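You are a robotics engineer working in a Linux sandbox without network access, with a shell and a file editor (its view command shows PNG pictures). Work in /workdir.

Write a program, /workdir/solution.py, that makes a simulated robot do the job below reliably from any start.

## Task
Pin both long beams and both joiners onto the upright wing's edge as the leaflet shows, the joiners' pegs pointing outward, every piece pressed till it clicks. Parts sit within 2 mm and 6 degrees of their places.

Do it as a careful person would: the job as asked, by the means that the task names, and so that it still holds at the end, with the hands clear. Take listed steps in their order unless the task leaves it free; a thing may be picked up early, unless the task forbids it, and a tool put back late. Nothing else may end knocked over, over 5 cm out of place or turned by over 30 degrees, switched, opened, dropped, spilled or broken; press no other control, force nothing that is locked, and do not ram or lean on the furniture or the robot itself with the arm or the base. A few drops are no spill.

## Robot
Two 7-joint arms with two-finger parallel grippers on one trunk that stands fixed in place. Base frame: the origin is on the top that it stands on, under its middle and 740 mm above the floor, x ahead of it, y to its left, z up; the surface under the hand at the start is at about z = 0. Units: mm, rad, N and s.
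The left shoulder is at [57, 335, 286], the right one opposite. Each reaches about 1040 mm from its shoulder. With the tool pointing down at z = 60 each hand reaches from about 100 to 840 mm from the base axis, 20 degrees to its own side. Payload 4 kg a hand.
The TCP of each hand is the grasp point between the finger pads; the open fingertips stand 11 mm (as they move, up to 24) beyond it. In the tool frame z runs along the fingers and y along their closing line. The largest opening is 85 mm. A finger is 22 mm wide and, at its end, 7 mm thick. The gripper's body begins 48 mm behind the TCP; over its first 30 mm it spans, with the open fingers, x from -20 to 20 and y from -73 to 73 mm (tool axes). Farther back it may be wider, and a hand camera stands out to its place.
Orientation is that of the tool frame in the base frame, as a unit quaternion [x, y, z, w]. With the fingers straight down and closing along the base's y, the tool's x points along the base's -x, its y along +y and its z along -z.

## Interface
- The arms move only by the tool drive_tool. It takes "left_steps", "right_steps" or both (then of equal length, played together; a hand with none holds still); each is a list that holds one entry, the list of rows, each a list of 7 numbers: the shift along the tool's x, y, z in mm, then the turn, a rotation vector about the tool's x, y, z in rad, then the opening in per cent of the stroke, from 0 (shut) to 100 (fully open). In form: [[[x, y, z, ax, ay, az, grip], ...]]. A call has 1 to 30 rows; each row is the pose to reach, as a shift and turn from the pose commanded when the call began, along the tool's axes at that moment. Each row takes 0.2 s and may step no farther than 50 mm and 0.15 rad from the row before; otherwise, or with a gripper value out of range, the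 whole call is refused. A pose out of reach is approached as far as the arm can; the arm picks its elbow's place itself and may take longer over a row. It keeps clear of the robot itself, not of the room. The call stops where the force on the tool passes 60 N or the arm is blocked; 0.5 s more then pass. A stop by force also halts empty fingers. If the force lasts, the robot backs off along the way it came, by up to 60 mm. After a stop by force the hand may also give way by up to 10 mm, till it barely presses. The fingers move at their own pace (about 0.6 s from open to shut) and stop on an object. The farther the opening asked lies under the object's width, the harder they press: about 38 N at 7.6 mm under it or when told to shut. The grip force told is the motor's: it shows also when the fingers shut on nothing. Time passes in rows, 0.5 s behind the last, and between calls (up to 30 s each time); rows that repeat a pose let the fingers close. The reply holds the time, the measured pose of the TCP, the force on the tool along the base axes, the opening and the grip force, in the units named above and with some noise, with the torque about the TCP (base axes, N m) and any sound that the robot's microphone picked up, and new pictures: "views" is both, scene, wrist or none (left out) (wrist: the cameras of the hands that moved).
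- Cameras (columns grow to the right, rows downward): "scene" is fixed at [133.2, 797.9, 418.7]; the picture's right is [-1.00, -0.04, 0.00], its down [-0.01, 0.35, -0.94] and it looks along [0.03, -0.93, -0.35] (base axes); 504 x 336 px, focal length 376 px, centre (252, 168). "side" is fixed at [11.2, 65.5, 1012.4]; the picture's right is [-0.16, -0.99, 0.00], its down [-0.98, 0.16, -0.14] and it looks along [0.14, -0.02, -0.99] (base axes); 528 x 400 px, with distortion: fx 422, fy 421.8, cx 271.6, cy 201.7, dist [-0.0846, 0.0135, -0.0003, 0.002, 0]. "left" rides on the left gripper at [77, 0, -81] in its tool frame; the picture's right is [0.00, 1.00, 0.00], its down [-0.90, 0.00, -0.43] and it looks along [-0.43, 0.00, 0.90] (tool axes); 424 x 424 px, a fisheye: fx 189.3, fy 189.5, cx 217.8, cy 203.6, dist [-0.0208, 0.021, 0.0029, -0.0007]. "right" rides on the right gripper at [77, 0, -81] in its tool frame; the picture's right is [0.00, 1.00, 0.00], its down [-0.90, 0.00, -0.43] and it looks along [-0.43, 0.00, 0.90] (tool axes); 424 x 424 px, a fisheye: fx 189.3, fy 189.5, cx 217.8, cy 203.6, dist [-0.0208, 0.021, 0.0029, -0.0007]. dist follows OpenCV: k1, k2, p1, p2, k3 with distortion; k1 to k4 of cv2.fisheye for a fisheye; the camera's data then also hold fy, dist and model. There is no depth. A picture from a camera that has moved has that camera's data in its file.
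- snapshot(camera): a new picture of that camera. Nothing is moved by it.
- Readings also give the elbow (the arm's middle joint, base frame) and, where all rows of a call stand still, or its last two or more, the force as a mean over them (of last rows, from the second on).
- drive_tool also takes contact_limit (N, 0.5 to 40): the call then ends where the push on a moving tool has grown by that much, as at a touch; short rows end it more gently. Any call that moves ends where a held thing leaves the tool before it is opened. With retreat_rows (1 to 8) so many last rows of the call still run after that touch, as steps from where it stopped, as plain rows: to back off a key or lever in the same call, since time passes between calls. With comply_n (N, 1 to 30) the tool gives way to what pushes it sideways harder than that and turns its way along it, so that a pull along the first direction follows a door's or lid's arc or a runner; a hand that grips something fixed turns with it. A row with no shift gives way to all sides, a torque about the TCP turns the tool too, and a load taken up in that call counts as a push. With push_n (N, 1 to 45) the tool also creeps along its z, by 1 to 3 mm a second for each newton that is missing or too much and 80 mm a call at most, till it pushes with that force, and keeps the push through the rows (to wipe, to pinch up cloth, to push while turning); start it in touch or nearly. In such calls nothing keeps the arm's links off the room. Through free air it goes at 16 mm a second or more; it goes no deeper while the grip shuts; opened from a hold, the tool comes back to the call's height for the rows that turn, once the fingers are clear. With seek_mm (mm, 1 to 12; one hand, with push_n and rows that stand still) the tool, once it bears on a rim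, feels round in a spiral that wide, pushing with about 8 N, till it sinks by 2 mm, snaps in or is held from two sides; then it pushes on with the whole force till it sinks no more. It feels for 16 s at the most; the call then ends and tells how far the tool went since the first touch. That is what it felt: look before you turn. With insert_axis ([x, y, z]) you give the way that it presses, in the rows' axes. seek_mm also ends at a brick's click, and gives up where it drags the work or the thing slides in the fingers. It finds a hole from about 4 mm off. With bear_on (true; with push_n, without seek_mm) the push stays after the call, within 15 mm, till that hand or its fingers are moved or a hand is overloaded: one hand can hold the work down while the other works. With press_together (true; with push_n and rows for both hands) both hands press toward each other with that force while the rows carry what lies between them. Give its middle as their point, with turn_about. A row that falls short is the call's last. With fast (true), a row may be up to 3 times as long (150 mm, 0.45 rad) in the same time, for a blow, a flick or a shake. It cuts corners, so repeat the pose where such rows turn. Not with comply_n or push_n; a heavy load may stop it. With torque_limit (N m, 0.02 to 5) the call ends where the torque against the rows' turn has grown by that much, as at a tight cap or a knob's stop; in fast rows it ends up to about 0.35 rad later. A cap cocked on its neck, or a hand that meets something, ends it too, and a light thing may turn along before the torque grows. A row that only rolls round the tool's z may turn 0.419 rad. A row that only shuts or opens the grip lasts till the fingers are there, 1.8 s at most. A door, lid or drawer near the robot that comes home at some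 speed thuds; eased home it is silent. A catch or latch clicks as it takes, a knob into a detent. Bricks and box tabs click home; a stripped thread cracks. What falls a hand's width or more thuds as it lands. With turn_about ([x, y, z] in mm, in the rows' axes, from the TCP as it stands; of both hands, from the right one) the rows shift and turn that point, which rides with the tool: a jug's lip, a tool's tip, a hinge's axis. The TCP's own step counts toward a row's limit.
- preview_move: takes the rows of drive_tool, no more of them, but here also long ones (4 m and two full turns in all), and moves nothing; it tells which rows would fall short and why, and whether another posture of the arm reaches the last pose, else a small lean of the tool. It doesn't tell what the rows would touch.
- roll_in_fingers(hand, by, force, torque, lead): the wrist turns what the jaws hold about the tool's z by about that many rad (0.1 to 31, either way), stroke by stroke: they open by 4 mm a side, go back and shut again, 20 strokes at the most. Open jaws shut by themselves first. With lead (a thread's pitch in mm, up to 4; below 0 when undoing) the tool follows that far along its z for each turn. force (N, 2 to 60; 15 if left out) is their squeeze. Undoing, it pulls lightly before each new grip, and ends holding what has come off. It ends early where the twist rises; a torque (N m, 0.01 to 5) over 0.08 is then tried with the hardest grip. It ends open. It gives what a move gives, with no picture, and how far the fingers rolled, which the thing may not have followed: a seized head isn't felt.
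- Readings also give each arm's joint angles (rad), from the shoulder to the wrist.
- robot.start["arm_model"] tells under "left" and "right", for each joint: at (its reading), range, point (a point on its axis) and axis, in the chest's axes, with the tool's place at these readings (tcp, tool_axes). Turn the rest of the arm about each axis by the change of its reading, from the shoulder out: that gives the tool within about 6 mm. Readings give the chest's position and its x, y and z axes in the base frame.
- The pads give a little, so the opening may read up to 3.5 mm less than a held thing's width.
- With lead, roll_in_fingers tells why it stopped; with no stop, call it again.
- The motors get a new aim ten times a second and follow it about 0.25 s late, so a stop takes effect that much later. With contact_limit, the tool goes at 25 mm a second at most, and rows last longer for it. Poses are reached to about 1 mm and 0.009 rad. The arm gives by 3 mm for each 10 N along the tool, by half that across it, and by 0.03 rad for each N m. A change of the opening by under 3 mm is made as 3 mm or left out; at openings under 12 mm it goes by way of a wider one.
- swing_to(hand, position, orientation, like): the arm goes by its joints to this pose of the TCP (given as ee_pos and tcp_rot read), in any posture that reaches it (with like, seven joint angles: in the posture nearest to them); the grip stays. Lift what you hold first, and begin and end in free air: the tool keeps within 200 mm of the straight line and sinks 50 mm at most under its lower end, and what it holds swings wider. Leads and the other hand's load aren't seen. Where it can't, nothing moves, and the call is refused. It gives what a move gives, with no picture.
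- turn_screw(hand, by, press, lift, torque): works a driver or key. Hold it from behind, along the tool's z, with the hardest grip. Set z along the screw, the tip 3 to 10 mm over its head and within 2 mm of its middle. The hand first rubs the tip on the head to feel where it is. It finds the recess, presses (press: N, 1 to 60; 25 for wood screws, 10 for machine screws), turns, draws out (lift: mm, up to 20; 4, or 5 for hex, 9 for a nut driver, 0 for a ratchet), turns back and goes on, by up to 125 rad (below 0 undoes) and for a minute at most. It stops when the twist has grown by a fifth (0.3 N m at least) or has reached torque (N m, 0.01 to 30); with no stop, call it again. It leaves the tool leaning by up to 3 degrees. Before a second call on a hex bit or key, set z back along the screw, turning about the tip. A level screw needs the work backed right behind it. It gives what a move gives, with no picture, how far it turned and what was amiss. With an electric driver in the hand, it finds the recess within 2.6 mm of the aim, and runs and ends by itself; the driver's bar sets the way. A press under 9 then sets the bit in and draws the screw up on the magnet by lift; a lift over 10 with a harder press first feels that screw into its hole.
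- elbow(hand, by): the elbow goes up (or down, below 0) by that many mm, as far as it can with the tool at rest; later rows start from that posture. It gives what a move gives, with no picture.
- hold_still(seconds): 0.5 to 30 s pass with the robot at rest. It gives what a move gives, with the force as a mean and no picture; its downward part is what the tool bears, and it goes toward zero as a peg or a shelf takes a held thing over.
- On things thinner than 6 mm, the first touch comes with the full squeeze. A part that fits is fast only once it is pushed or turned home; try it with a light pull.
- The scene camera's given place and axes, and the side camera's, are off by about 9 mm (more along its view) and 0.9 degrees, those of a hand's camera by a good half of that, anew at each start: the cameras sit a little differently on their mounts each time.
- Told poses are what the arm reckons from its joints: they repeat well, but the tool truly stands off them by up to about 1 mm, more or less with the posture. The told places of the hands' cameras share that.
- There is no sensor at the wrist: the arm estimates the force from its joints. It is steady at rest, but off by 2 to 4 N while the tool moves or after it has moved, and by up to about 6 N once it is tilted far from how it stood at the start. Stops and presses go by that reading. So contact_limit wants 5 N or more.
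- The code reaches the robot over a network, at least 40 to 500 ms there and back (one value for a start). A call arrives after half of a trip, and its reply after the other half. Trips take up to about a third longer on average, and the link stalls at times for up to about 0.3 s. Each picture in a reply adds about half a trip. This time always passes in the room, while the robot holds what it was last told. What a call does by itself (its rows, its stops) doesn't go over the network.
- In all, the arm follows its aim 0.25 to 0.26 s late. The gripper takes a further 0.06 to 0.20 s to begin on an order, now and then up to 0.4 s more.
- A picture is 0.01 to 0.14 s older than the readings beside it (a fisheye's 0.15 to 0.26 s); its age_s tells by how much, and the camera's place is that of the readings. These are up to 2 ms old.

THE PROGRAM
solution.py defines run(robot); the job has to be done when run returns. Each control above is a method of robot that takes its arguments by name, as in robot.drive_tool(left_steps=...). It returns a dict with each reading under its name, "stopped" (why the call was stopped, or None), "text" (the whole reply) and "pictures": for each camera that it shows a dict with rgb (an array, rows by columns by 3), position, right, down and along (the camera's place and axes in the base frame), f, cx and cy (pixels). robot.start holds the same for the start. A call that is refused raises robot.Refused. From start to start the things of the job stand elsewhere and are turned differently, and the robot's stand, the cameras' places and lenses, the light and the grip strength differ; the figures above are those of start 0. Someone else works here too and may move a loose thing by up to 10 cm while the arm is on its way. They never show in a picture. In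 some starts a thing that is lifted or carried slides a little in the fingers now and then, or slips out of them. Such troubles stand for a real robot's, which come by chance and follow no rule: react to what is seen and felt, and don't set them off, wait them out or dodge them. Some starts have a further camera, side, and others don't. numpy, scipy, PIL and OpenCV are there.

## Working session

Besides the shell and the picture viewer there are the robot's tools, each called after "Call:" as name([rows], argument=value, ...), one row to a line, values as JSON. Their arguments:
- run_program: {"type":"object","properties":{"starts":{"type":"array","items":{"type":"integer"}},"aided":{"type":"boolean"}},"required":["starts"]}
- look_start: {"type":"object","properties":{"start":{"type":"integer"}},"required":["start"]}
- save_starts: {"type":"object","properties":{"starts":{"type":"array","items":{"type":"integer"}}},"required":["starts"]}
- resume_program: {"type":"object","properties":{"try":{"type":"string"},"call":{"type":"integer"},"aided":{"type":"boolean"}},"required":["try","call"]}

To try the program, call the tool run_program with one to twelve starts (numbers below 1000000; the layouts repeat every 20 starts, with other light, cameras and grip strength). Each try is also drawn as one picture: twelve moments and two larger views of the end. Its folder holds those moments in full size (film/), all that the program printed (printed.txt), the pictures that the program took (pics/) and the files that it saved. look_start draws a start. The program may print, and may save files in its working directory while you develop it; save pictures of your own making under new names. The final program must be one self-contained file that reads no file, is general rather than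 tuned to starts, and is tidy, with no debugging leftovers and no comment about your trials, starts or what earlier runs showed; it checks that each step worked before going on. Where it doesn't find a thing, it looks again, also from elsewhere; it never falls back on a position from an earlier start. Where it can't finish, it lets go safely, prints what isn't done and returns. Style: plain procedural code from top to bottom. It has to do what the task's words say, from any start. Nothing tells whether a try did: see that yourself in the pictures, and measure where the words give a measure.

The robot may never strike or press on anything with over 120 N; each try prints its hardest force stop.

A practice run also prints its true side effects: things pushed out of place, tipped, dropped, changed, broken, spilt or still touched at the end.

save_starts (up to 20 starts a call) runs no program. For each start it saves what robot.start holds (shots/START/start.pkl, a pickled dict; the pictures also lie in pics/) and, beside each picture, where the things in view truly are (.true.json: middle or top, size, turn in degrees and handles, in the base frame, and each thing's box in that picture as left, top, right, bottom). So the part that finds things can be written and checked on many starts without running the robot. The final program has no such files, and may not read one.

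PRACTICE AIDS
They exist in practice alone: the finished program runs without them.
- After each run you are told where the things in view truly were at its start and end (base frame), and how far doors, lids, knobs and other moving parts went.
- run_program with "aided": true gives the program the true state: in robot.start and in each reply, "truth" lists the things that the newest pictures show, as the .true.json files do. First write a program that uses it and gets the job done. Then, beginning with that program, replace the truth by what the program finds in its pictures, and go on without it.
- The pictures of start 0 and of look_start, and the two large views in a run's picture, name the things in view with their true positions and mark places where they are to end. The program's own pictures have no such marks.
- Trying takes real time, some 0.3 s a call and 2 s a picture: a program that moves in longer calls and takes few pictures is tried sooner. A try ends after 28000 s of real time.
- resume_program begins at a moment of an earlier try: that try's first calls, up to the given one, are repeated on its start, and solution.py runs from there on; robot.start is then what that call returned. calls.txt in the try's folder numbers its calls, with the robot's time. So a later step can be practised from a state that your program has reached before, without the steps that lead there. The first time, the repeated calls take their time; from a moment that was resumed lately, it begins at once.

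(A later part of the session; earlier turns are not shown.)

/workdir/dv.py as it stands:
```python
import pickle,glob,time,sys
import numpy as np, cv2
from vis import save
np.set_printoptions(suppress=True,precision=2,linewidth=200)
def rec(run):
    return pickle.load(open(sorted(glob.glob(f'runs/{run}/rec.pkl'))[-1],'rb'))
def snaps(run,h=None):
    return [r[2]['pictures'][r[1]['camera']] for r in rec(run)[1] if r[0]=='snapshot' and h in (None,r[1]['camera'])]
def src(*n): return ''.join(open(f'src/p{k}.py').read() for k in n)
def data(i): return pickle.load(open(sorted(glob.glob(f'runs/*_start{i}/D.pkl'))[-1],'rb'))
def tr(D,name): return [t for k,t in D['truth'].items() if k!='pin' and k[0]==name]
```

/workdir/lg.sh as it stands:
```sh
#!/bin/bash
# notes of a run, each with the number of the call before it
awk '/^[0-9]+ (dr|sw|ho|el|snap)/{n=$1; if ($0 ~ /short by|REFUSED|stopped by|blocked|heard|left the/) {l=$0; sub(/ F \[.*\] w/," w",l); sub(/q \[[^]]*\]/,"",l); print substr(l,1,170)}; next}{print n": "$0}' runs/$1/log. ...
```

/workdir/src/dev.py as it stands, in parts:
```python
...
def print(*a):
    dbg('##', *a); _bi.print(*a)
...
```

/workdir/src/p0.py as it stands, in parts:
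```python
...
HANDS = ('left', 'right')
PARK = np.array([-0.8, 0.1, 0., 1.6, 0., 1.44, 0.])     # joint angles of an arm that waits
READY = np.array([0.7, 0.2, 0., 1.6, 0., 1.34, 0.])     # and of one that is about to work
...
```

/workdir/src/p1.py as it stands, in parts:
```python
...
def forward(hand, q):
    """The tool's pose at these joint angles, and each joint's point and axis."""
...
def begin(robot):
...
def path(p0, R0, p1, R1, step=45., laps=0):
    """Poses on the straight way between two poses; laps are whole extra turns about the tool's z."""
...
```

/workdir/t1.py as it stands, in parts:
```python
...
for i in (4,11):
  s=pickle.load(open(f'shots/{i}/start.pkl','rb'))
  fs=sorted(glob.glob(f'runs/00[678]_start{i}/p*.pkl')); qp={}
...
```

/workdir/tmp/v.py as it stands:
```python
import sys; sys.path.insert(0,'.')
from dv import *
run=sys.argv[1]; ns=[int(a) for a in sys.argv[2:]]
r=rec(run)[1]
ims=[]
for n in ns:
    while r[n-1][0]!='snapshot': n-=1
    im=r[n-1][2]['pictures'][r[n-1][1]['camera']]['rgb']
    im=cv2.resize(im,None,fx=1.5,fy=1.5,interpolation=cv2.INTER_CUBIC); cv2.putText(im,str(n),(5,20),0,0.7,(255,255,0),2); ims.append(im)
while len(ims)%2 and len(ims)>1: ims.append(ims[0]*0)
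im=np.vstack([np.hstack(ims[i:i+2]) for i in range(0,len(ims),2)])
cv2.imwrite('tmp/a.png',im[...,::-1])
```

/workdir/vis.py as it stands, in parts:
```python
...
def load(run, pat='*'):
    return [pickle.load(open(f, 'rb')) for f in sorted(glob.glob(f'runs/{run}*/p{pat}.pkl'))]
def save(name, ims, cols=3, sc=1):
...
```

View /workdir/tmp/a.png

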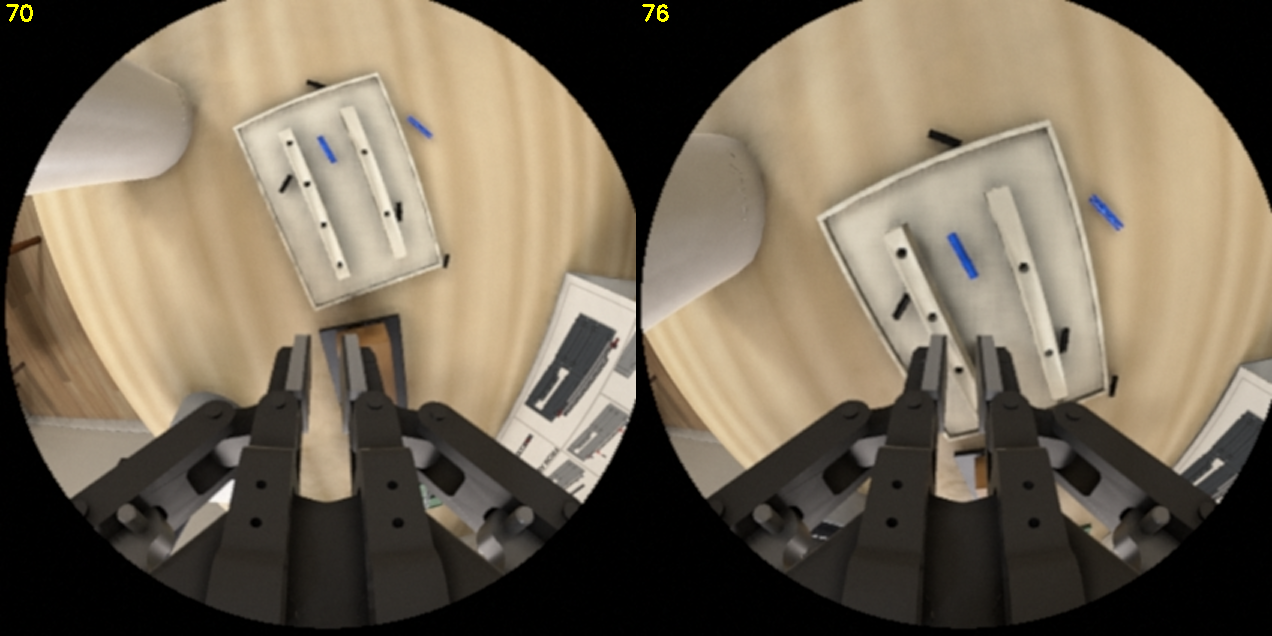

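```bash
cd /workdir && ./lg.sh 029_start0 | head -30 | cut -c1-190; grep -n -A12 "grip risk" runs/029_start0/log.txt | head -30 | cut -c1-200; sed -n 108,118p runs/030_start0/log.txt | cut -c1-200;  grep -A8 "open 13" runs/030_start0/log.txt | cut -c1-200
```

```text
38: wing [199.68019037 -5.50060922 102. ] -89.75 0.77714247
67: CK ===== set_pin ('long',0) 67
70: tray (array([210.4869624 ,221.15138703,19. ]),(-81.2)) 0.8480175
79: pin long [204.7 257.4 6.4] [-0.27 0.96 -0.1 ] 0.98 [([204,258,8],-167,93)]
79: grip risk 0.05 side 106 pitch 0 open 12 [206.1 250. 29.7]
82: collar -0.028 57
85: collar -0.057 58
87 drR 151 22 [206.6,289.1,349.9] w 12.3 right hand out of reach,approached as far as the arm can: row 9 (row 9: joint 7 at its end (1 is at the shoulder); short by 
89 drR 171 14 [138.1,243.8,349.2] w 12.3 right hand out of reach,approached as far as the arm can: row 11 (row 11: joint 6 at its end (1 is at the shoulder); short b
90 drR 172 4 [134.8,241.1,348.6] w 12.3 q right hand out of reach,approached as far as the arm can: row 1 (row 1: joint 6 at its end (1 is at the shoulder); short by
94: collar -0.059 58
97: collar -0.064 57
101: collar -0.064 57
101: grip risk 0.05 side 106 pitch 0 open 12 [206.1 250. 29.7]
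106: touch True [-0.2 1. 4.7]
107: width 12.3
110: tray (array([210.4869624 ,220.85138703,19. ]),(-80.8)) 0.884999
119: pin long [180. 263.5 8.6] [0.19 0.98 0.08] -0.04 []
128: pin long [282.4 264.9 1.4] [-0.67 0.73 0.15] 0.96 [([282,265,3],53,93)]
128: grip risk 0.02 side 132 pitch 0 open 12 [287.5 259.3 24.7]
131: collar 0.016 57
134: collar 0.038 56
140: collar 0.065 57
143: collar 0.082 57
143: grip risk 0.02 side -48 pitch 0 open 12 [287.1 259.7 24.7]
148: touch True [ 0.4 0.3 -0.6]
151: width 4.4
166: pin long [339.3 240.9 1. ] [-0.66 0.75 -0.03] 0.96 [([339,241,3],53,93)]
166: grip risk 0.01 side 132 pitch 0 open 12 [344.3 235.3 24.7]
170: collar 0.015 58
84:grip risk 0.05 side 106 pitch 0 open 12 [206.1 250.   29.7]
85-80 drR 138 20 [277.3, 301.1, 55.2] F [-0.3, -0.4, -1.3] w 12.3 q [1.4, 1.0, -0.1, 1.6, 1.5, 0.7, 0.9]  
86-81 hoR 140 0 [277.3, 301.2, 55.3] F [0.0, -0.5, -1.0] w 12.3 q [1.4, 1.0, -0.1, 1.6, 1.5, 0.7, 0.9]  
87-82 snap right
88-collar -0.028 57.0
89-83 drR 142 4 [257.8, 323.2, 55.9] F [0.4, -0.9, -0.3] w 12.3 q   
90-84 hoR 143 0 [257.9, 323.4, 56.1] F [0.4, -0.9, -0.3] w 12.3 q [1.4, 0.9, -0.1, 1.7, 2.0, 0.5, 0.8]  
91-85 snap right
92-collar -0.057 58.0
93-86 drR 147 8 [258.9, 324.1, 349.0] F [-0.7, -1.8, 1.3] w 12.3 q [1.2, 0.5, -0.5, 1.4, 1.0, 0.8, 2.0]  
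94-87 drR 151 22 [206.6, 289.1, 349.9] F [-0.9, -0.3, -0.3] w 12.3 q [0.9, 1.2, -2.1, 1.0, 1.6, 1.9, 3.1]  right hand out of reach, approached as far as the arm can: row 9 (row 9: joint 7 at its end (
95-88 swR 168 0 [206.6, 288.9, 350.4] F [-2.3, -1.0, 0.9] w 12.3 q [1.3, 0.6, -0.0, 1.0, -0.1, 1.3, -2.6]  
96-89 drR 171 14 [138.1, 243.8, 349.2] F [-1.7, 0.1, 0.4] w 12.3 q [1.1, 1.0, -0.8, 0.3, 0.0, 2.0, -1.6]  right hand out of reach, approached as far as the arm can: row 11 (row 11: joint 6 at its end 
--
112:grip risk 0.05 side 106 pitch 0 open 12 [206.1 250.   29.7]
113-102 drR 195 17 [205.5, 250.0, 57.3] F [-1.4, 1.6, 0.0] w 12.3 q [0.9, 1.1, -0.9, 1.2, 0.8, 1.2, 0.0]  
114-103 drR 196 2 [205.9, 250.2, 45.4] F [-1.3, -0.9, -0.1] w 12.3 q   
115-104 hoR 197 0 [205.9, 250.2, 45.5] F [-1.4, -0.9, -0.1] w 12.3 q [0.9, 1.1, -0.9, 1.2, 0.9, 1.2, 0.0]  
116-105 drR 199 3 [206.1, 250.5, 35.3] F [-2.1, -1.7, 2.8] w 12.1 q  {'contact_limit': 6} 
117-106 drR 200 6 [205.9, 251.0, 34.4] F [-2.3, -1.3, 0.7] w 12.1 q  {'contact_limit': 6} stopped in row 4 (right hand): the force on the tool changed by as much as was asked; the commanded pose now l
118-touch True [-0.2  1.   4.7]
119-107 drR 202 5 [206.4, 249.1, 61.9] F [-2.4, 0.0, -0.5] w 12.3 q   
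120-width 12.3
121-108 drR 203 5 [232.3, 146.1, 88.1] F [-2.2, 0.4, 0.3] w 12.3 q   
122-109 hoR 205 0 [232.2, 146.3, 88.0] F [-2.2, 0.3, 0.3] w 12.3 q [0.7, 0.9, -0.9, 1.6, 0.8, 1.1, -0.0]  
123-110 snap right
124-tray (array([210.4869624 , 220.85138703,  19.        ]), np.float64(-80.8)) 0.884999
--
145:grip risk 0.02 side 132 pitch 0 open 12 [287.5 259.3  24.7]
146-129 drR 230 18 [345.0, 322.5, 50.7] F [-1.6, 0.3, -0.9] w 12.3 q [1.0, 1.1, -0.6, 1.6, 2.0, 0.8, 1.1]  
100 snap right
101 drR 171 3 [288.1, 304.5, 58.3] F [-1.7, -0.1, -0.5] w 12.3 q   
102 hoR 173 0 [287.9, 304.5, 58.5] F [-2.1, -0.7, -0.4] w 12.3 q [1.4, 1.1, 0.4, 0.8, -0.4, 1.3, 2.9]  
103 snap right
pin long [204.  256.2   6.3] [-0.27  0.96  0.  ] 0.98 [([203.0, 256.0, 8.0], -167.0, 93)]
grip risk 0.06 side -74 pitch 0 open 12 [204.8 253.3  29.7]
104 drR 178 18 [249.6, 281.6, 58.6] F [-0.4, 1.0, 0.1] w 12.3 q [1.6, 1.1, 0.9, 1.0, -0.8, 1.3, 0.7]  
105 drR 185 22 [205.1, 252.8, 58.0] F [-0.7, 0.3, 0.0] w 12.3 q [1.7, 1.0, 0.8, 1.2, -0.7, 1.1, -2.2]  
106 drR 186 2 [205.3, 253.1, 45.1] F [-2.3, 0.9, 0.8] w 12.3 q   
107 hoR 187 0 [205.3, 253.2, 45.4] F [-2.2, 0.8, 0.9] w 12.3 q [1.7, 1.0, 0.8, 1.2, -0.7, 1.1, -2.2]  
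108 drR 188 3 [205.3, 253.8, 34.9] F [-1.5, -0.7, 3.6] w 12.1 q  {'contact_limit': 6} 
grip risk 0.09 side -80 pitch 0 open 13 [204.2 251.8  29.7]
129 drR 225 18 [250.3, 280.0, 58.1] F [-0.4, 0.1, -0.3] w 12.3 q [1.6, 1.1, 0.9, 1.0, -0.9, 1.3, 0.7]  
130 drR 229 18 [212.4, 257.4, 57.9] F [-1.6, 0.2, -0.4] w 12.3 q [1.8, 1.2, 1.3, 1.2, -1.2, 1.4, -1.5]  
131 drR 231 5 [204.9, 252.0, 57.9] F [-1.1, 1.1, -0.6] w 12.3 q   
132 drR 232 2 [203.7, 251.8, 45.4] F [-2.9, -0.1, -0.3] w 12.3 q   
133 hoR 233 0 [203.9, 251.8, 45.6] F [-2.9, -0.1, -0.4] w 12.3 q [1.8, 1.2, 1.1, 1.3, -1.0, 1.3, -2.1]  
134 drR 234 3 [204.0, 252.3, 36.8] F [-2.4, -1.3, 4.9] w 12.3 q  {'contact_limit': 6} 
135 drR 236 6 [204.4, 252.5, 36.3] F [-1.3, 1.0, 1.1] w 12.3 q  {'contact_limit': 6} stopped in row 4 (right hand): the force on the tool changed by as much as was asked; the commanded pose now lies o
touch True [0.2 0.7 6.6]
```

```bash
cd /workdir && ./lg.sh 030_start4 | sed -n 38,110p | cut -c1-190; awk '$1>=270 && $1<=274' runs/030_start4/log.txt | cut -c1-330
```

```text
273: tray (array([262.34740234,324.35958122,19. ]),(-93.1)) 0.90583754
282: pin long [225.2 358.1 7.9] [ 0.78 0.62 -0.06] 0.96 [([225,359,8],-51,93)]
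282: grip risk 1.50 side 177 pitch 0 open 26 [223.2 358.2 29.7]
285: tray (array([262.54740234,324.15958122,19. ]),(-93.1)) 0.8987837
294: pin long [225.3 358.2 7.9] [ 0.78 0.63 -0.05] 0.98 [([225,359,8],-51,93)]
294: grip risk 2.31 side -1 pitch 0 open 25 [223.3 358.2 29.7]
299: touch True [ 0. 0.7 -1.1]
302: width 6.4
317: pin long [134.2 144.4 3.1] [ 0.99 -0.01 -0.12] 0.98 [([134,145,3],-90,93)]
317: grip risk 0.01 side -1 pitch 0 open 12 [134.2 144.4 24.7]
322: touch True [-0.3 0.2 -0.5]
325: width 6.4
340: pin long [134.6 146.2 3. ] [ 1. -0.07 0.05] 0.95 [([135,146,3],75,93)]
340: grip risk 0.01 side -4 pitch 0 open 12 [134.6 146.2 24.7]
345: touch True [-0.1 0.2 -0.4]
348: width 5.9
363: pin long [134.8 144.8 2.2] [ 1. -0.07 0.05] 0.96 [([135,145,3],75,93)]
363: grip risk 0.01 side -4 pitch 0 open 12 [134.8 144.8 24.7]
368: touch True [ 0.4 0. -0.6]
371: width 5.9
386: pin long [135.2 144.3 2.5] [ 0.98 -0.07 -0.17] 0.96 [([135,145,3],75,93)]
386: grip risk 0.01 side -4 pitch 0 open 12 [135.2 144.3 24.7]
391: touch True [ 0.3 0.3 -0.3]
394: width 6.4
409: pin long [134.1 142.5 2.8] [ 1. -0.04 0.05] 0.98 [([135,143,3],-89,93)]
409: grip risk 0.01 side -2 pitch 0 open 12 [134.1 142.5 24.7]
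414: touch True [ 0.3 -0. -0.3]
417: width 5.9
435: pin long [121.6 204.5 2.3] [-0.09 0.99 -0.08] 0.98 [([121,205,3],5,93)]
435: grip risk 0.01 side -85 pitch 0 open 12 [121.6 204.5 24.7]
441: touch True [-0.6 -0.4 -0.4]
444: width 6.4
459: pin long [119.5 143.6 3.2] [-0.11 0.99 -0.12] 0.96 [([120,143,3],10,93)]
459: grip risk 0.11 side -174 pitch 0 open 30 [116.5 143.3 24.7]
465: touch True [-0.1 -0.3 -1.2]
468: width 23.5
483: pin long [124.5 145.7 2.1] [-0.1 0.98 -0.14] 0.87 [([124,145,3],9,93)]
483: grip risk 0.01 side 96 pitch 0 open 12 [124.5 145.7 24.7]
488: touch True [0. 0.5 5.2]
489: width 12.3
493: tray (array([262.54740234,324.65958122,19. ]),(-93.3)) 0.903813
504: pin long [124.4 145.3 2.7] [-0.11 0.98 -0.18] 0.87 [([124,145,3],9,93)]
504: grip risk 0.01 side -84 pitch 0 open 12 [124.4 145.3 24.7]
510: touch True [-0.3 0.3 4.8]
511: width 12.3
514: tray (array([262.04740234,324.65958122,19. ]),(-93.1)) 0.8565804
534: pin long [124.1 144.7 1.7] [-0.11 0.99 -0.07] 0.87 [([124,145,3],9,93)]
534: grip risk 0.01 side 96 pitch 0 open 12 [124.1 144.7 24.7]
539: touch True [-0.1 0.5 5. ]
540: width 12.3
544: tray (array([262.84740234,324.45958122,19. ]),(-93.3)) 0.8950553
555: pin long [124.4 145. 2.8] [-0.11 0.98 -0.17] 0.87 [([124,145,3],9,93)]
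555: grip risk 0.01 side -84 pitch 0 open 12 [124.4 145. 24.7]
561: touch True [0.2 0.6 5. ]
562: width 12.3
565: tray (array([262.14740234,324.65958122,19. ]),(-93.1)) 0.8610974
583: pin long [124.5 145.2 4.3] [-0.11 0.96 -0.24] 0.84 [([124,145,3],9,93)]
583: grip risk 0.01 side 97 pitch 0 open 12 [124.5 145.2 24.7]
588: touch True [0.6 0.3 5.1]
589: width 12.3
593: tray (array([262.64740234,324.85958122,19. ]),(-93.1)) 0.8946291
604: pin long [124.2 145.2 3.2] [-0.11 0.98 -0.17] 0.87 [([124,145,3],9,93)]
604: grip risk 0.01 side 96 pitch 0 open 12 [124.2 145.2 24.7]
608: touch True [-0.4 0.8 5.6]
609: width 12.3
613: tray (array([262.84740234,324.85958122,19. ]),(-93.1)) 0.90134984
624: pin long [124.3 145.3 3.3] [-0.11 0.98 -0.18] 0.87 [([124,145,3],9,93)]
624: grip risk 0.06 side 87 pitch 0 open 15 [124.3 145.3 24.7]
629: touch True [-0. 0.5 5. ]
630: width 15.6
633: tray (array([262.64740234,324.65958122,19. ]),(-93.1)) 0.8955798
644: pin long [124.3 145. 3. ] [-0.11 0.99 0.08] 0.9 [([124,145,3],9,93)]
644: grip risk 0.06 side 86 pitch 0 open 15 [124.3 145. 24.7]
270 snap right
271 drR 409 4 [249.4, 254.8, 93.3] F [0.5, 0.5, -1.4] w 12.1 q   
272 hoR 410 0 [249.1, 254.8, 93.1] F [0.7, 0.5, -1.4] w 12.1 q [1.1, 0.9, -0.2, 1.1, 0.2, 1.1, 0.1]  
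273 snap right
274 drR 413 3 [237.1, 264.0, 61.4] F [0.4, 1.9, 0.3] w 12.1 q   
```

```bash
cd /workdir && grep -n "force passed\|over 60\|stopped" runs/030_start4/log.txt | grep -v "changed by" | cut -c1-260 | head -20; ./lg.sh 030_start4 | tail -40 | cut -c1-150; python tmp/v.py 030_start4 480 483
```

```text
917:788 drR 1123 11 [421.5, -559.3, 157.6] F [5.3, 4.6, -4.3] w 11.2 q [-0.4, 0.4, 0.2, 1.8, -0.1, 0.8, 0.0]  stops so far: 1, the hardest at 65 N|stopped in row 8 (right hand): the force on the tool passed its limit at 65 N (the readings are from after the st
918:789 drR 1124 6 [423.2, -563.9, 160.0] F [0.9, 2.0, -2.0] w 5.5 q   stops so far: 2, the hardest at 65 N|stopped in row 3 (right hand): the force on the tool passed its limit at 64 N (the readings are from after the stop); the commanded pose is 
919:790 drR 1125 7 [424.2, -559.9, 159.6] F [1.5, 4.7, -4.8] w 11.2 q [-0.5, 0.4, 0.2, 1.9, -0.2, 0.8, 0.0]  stops so far: 3, the hardest at 66 N|stopped in row 3 (right hand): the force on the tool passed its limit at 66 N (the readings are from after the sto
920:791 drR 1126 7 [429.2, -565.0, 162.5] F [1.1, 2.4, -4.8] w 10.3 q [-0.4, 0.4, 0.2, 1.9, -0.2, 0.8, -0.1]  stops so far: 4, the hardest at 66 N|stopped in row 3 (right hand): the force on the tool passed its limit at 66 N (the readings are from after the st
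921:792 drR 1127 10 [425.9, -566.5, 168.0] F [-0.1, 0.0, -0.5] w 4.4 q [-0.4, 0.4, 0.2, 1.9, -0.2, 0.8, -0.1]  stops so far: 5, the hardest at 68 N|stopped in row 3 (right hand): the force on the tool passed its limit at 68 N (the readings are from after the s
922:793 drR 1129 10 [319.8, -573.3, 170.3] F [0.9, 3.0, -0.6] w 5.9 q [-0.4, 0.2, 0.4, 2.1, -0.1, 0.7, -0.3]  stops so far: 6, the hardest at 68 N|stopped in row 6 (right hand): the force on the tool passed its limit at 60 N (the readings are from after the st
923:794 drR 1130 8 [247.3, -572.6, 170.4] F [0.9, 1.5, -0.1] w 7.3 q [-0.6, 0.1, 0.4, 2.2, -0.1, 0.7, -0.1]  stops so far: 7, the hardest at 68 N|stopped in row 5 (right hand): the force on the tool passed its limit at 63 N (the readings are from after the sto
924:795 drR 1132 7 [228.0, -575.0, 169.1] F [-1.5, 0.4, -2.4] w 7.9 q [-0.6, 0.1, 0.5, 2.2, -0.1, 0.7, -0.3]  stops so far: 8, the hardest at 68 N|stopped in row 4 (right hand): the force on the tool passed its limit at 60 N (the readings are from after the st
925:796 drR 1133 7 [253.0, -572.3, 168.7] F [1.9, 1.2, 0.0] w 12.3 q [-0.5, 0.2, 0.4, 2.2, -0.1, 0.8, -0.3]  stops so far: 9, the hardest at 68 N|stopped in row 3 (right hand): the force on the tool passed its limit at 60 N (the readings are from after the sto
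926:797 drR 1134 7 [269.8, -571.9, 168.8] F [1.0, 1.3, 1.3] w 12.3 q [-0.5, 0.2, 0.4, 2.1, -0.1, 0.8, -0.3]  stops so far: 10, the hardest at 68 N|stopped in row 3 (right hand): the force on the tool passed its limit at 60 N (the readings are from after the st
927:798 drR 1136 8 [302.6, -564.8, 172.8] F [0.3, 1.8, -0.8] w 12.3 q [-0.5, 0.3, 0.3, 2.0, -0.1, 1.0, 0.0]  stops so far: 11, the hardest at 68 N|stopped in row 5 (right hand): the arm was blocked (hand on something outside); the commanded pose is now the mea
928:799 drR 1137 6 [350.5, -553.4, 165.6] F [0.9, 1.5, -0.9] w 12.3 q   stops so far: 12, the hardest at 68 N|stopped in row 4 (right hand): the force on the tool passed its limit at 60 N (the readings are from after the stop); the commanded pose is 
929:800 drR 1138 9 [423.0, -554.3, 164.7] F [0.2, 2.8, -1.3] w 12.3 q [-0.4, 0.5, 0.3, 1.7, -0.1, 1.1, -0.2]  stops so far: 13, the hardest at 68 N|stopped in row 5 (right hand): the force on the tool passed its limit at 60 N (the readings are from after the s
930:801 drR 1140 7 [453.5, -559.0, 161.3] F [1.1, 2.1, -1.4] w 12.3 q [-0.4, 0.6, 0.3, 1.6, -0.2, 1.1, -0.2]  stops so far: 14, the hardest at 68 N|stopped in row 3 (right hand): the force on the tool passed its limit at 60 N (the readings are from after the s
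931:802 drR 1140 6 [474.2, -566.2, 160.3] F [0.4, 0.7, -1.4] w 12.3 q   stops so far: 15, the hardest at 68 N|stopped in row 3 (right hand): the force on the tool passed its limit at 60 N (the readings are from after the stop); the commanded pose is 
932:803 drR 1142 6 [504.8, -568.6, 156.4] F [0.8, 0.1, -0.8] w 12.3 q   stops so far: 16, the hardest at 68 N|stopped in row 3 (right hand): the force on the tool passed its limit at 60 N (the readings are from after the stop); the commanded pose is 
562: width 12.3
565: tray (array([262.14740234,324.65958122,19. ]),(-93.1)) 0.8610974
583: pin long [124.5 145.2 4.3] [-0.11 0.96 -0.24] 0.84 [([124,145,3],9,93)]
583: grip risk 0.01 side 97 pitch 0 open 12 [124.5 145.2 24.7]
588: touch True [0.6 0.3 5.1]
589: width 12.3
593: tray (array([262.64740234,324.85958122,19. ]),(-93.1)) 0.8946291
604: pin long [124.2 145.2 3.2] [-0.11 0.98 -0.17] 0.87 [([124,145,3],9,93)]
604: grip risk 0.01 side 96 pitch 0 open 12 [124.2 145.2 24.7]
608: touch True [-0.4 0.8 5.6]
609: width 12.3
613: tray (array([262.84740234,324.85958122,19. ]),(-93.1)) 0.90134984
624: pin long [124.3 145.3 3.3] [-0.11 0.98 -0.18] 0.87 [([124,145,3],9,93)]
624: grip risk 0.06 side 87 pitch 0 open 15 [124.3 145.3 24.7]
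629: touch True [-0. 0.5 5. ]
630: width 15.6
633: tray (array([262.64740234,324.65958122,19. ]),(-93.1)) 0.8955798
644: pin long [124.3 145. 3. ] [-0.11 0.99 0.08] 0.9 [([124,145,3],9,93)]
644: grip risk 0.06 side 86 pitch 0 open 15 [124.3 145. 24.7]
649: touch True [-0.4 0. 4.5]
650: width 15.6
653: tray (array([262.84740234,324.85958122,19. ]),(-93.1)) 0.8942555
664: pin long [124.2 145.3 2.5] [-0.11 0.98 -0.17] 0.94 [([124,145,3],9,93)]
664: grip risk 0.15 side -3 pitch 0 open 30 [122.2 145.4 24.7]
669: touch True [ 0.3 0.3 -1.3]
672: width 24
687: pin long [120.6 203.9 3.1] [-0.11 0.99 -0.06] 0.98 [([121,204,3],9,93)]
687: grip risk 0.01 side -84 pitch 0 open 12 [120.6 203.9 24.7]
692: touch True [ 0.1 0.5 -0.5]
695: width 5.9
710: pin long [120.1 206. 2.9] [-0.12 0.99 -0.07] 0.98 [([120,206,3],10,93)]
710: grip risk 0.01 side -83 pitch 0 open 12 [120.1 206. 24.7]
715: touch True [ 0.5 0.2 -0.5]
718: width 6.4
733: pin long [119.6 206. 2.8] [-0.09 0.99 -0.06] 0.99 [([120,206,3],8,93)]
733: grip risk 0.01 side -85 pitch 0 open 12 [119.6 206. 24.7]
738: touch True [-0.1 0.2 -0.6]
741: width 6.4
798 drR 1136 8 [302.6,-564.8,172.8] w 12.3 stops so far: 11,the hardest at 68 N|stopped in row 5 (right hand): the arm was blocked (hand on something 
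803: ## trouble no long pin is to be found
```

View /workdir/runs/030_start4/film.png

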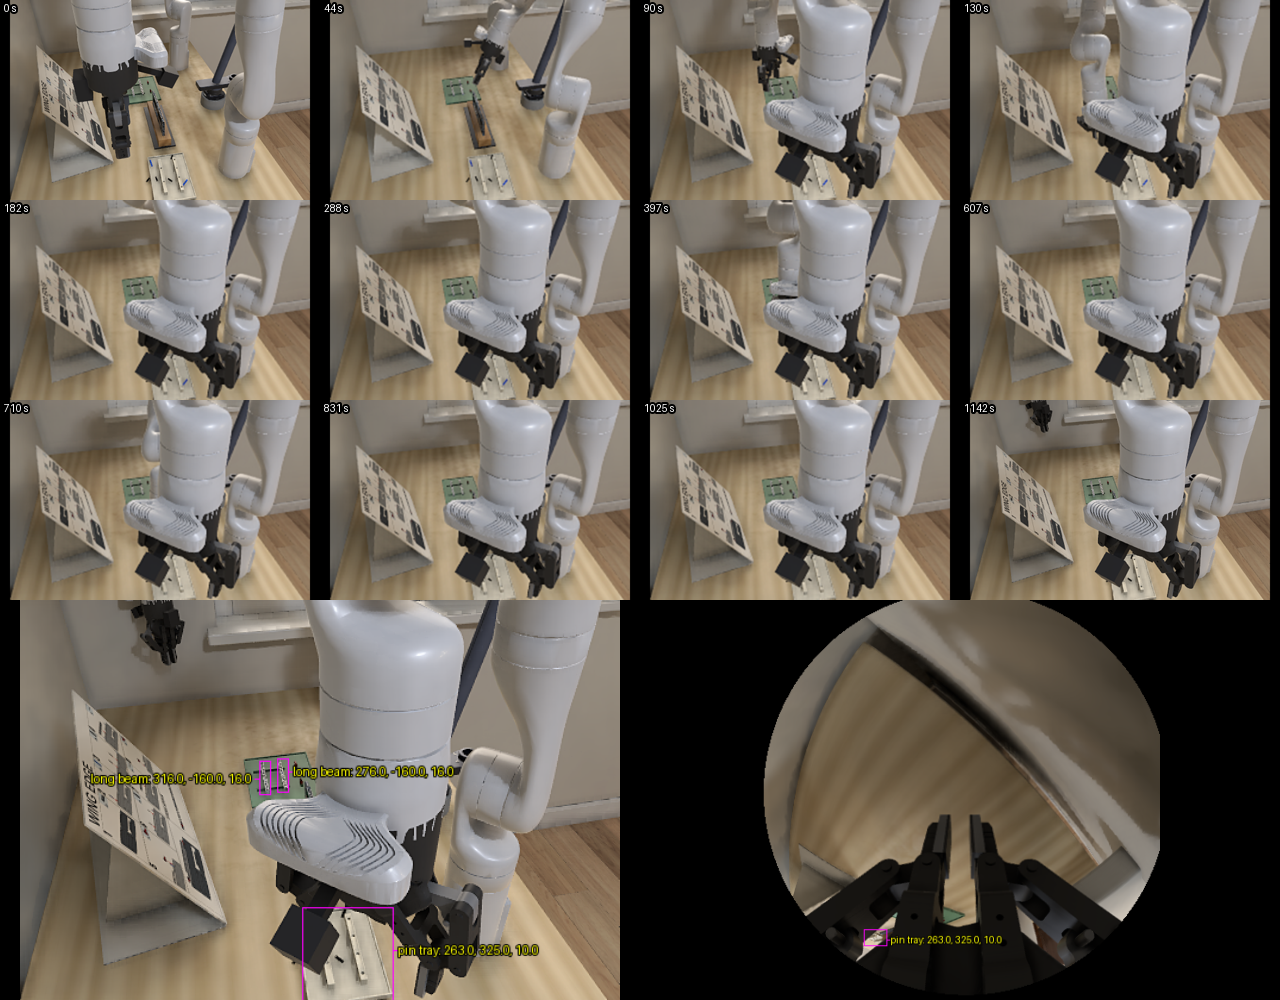

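```bash
cd /workdir && cat > tmp/w.py <<'E'
import sys; sys.path.insert(0,'.')
from dv import *
from vis import rect
exec(src(0,1,2))
import os
print(sorted(os.listdir('shots')))
ims=[]
for i in range(20):
    st=pickle.load(open(f'shots/{i}/start.pkl','rb'))
    if i==0:
        class R_: start=st
        begin(R_)
        for h in HANDS:
            for q in (PARK,READY):
                p,R,pts,_=forward(h,q); print(h,p,R[:,0],pts[[3,5]])
    pic=st['pictures']['scene']
    im=pic['rgb'].copy()
    from vis import project as pj
    for y in (-600,-500): 
        q=pj(pic,np.array([(x,y,0) for x in range(-100,701,100)]))
        for a in q: cv2.circle(im,tuple(int(v) for v in a),2,(255,0,0),-1)
    q=pj(pic,np.array([(700,y,0) for y in range(-600,301,100)]))
    for a in q: cv2.circle(im,tuple(int(v) for v in a),2,(0,0,255),-1)
    cv2.putText(im,str(i),(5,20),0,0.7,(255,255,0),2)
    ims.append(cv2.resize(im,(378,252),interpolation=cv2.INTER_AREA))
save('tmp/a.png',ims,4)
E
python tmp/w.py
```

```text
['0', '1', '10', '11', '12', '13', '14', '15', '16', '17', '18', '19', '2', '3', '4', '5', '6', '7', '8', '9']
left [307.53 583.33 354.37] [0.7  0.72 0.  ] [[ 85.31 363.91 704.43]
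 [307.06 583.14 663.87]]
left [357.59  77.73 317.17] [ 0.77 -0.64  0.  ] [[127.29 280.26 698.14]
 [357.37  78.19 626.67]]
right [ 307.98 -583.09  354.38] [ 0.7  -0.72  0.  ] [[  85.51 -363.84  704.43]
 [ 307.5  -582.85  663.88]]
right [357.67 -77.46 317.19] [0.76 0.64 0.  ] [[ 127.51 -280.24  698.15]
 [ 357.38  -77.92  626.68]]
```

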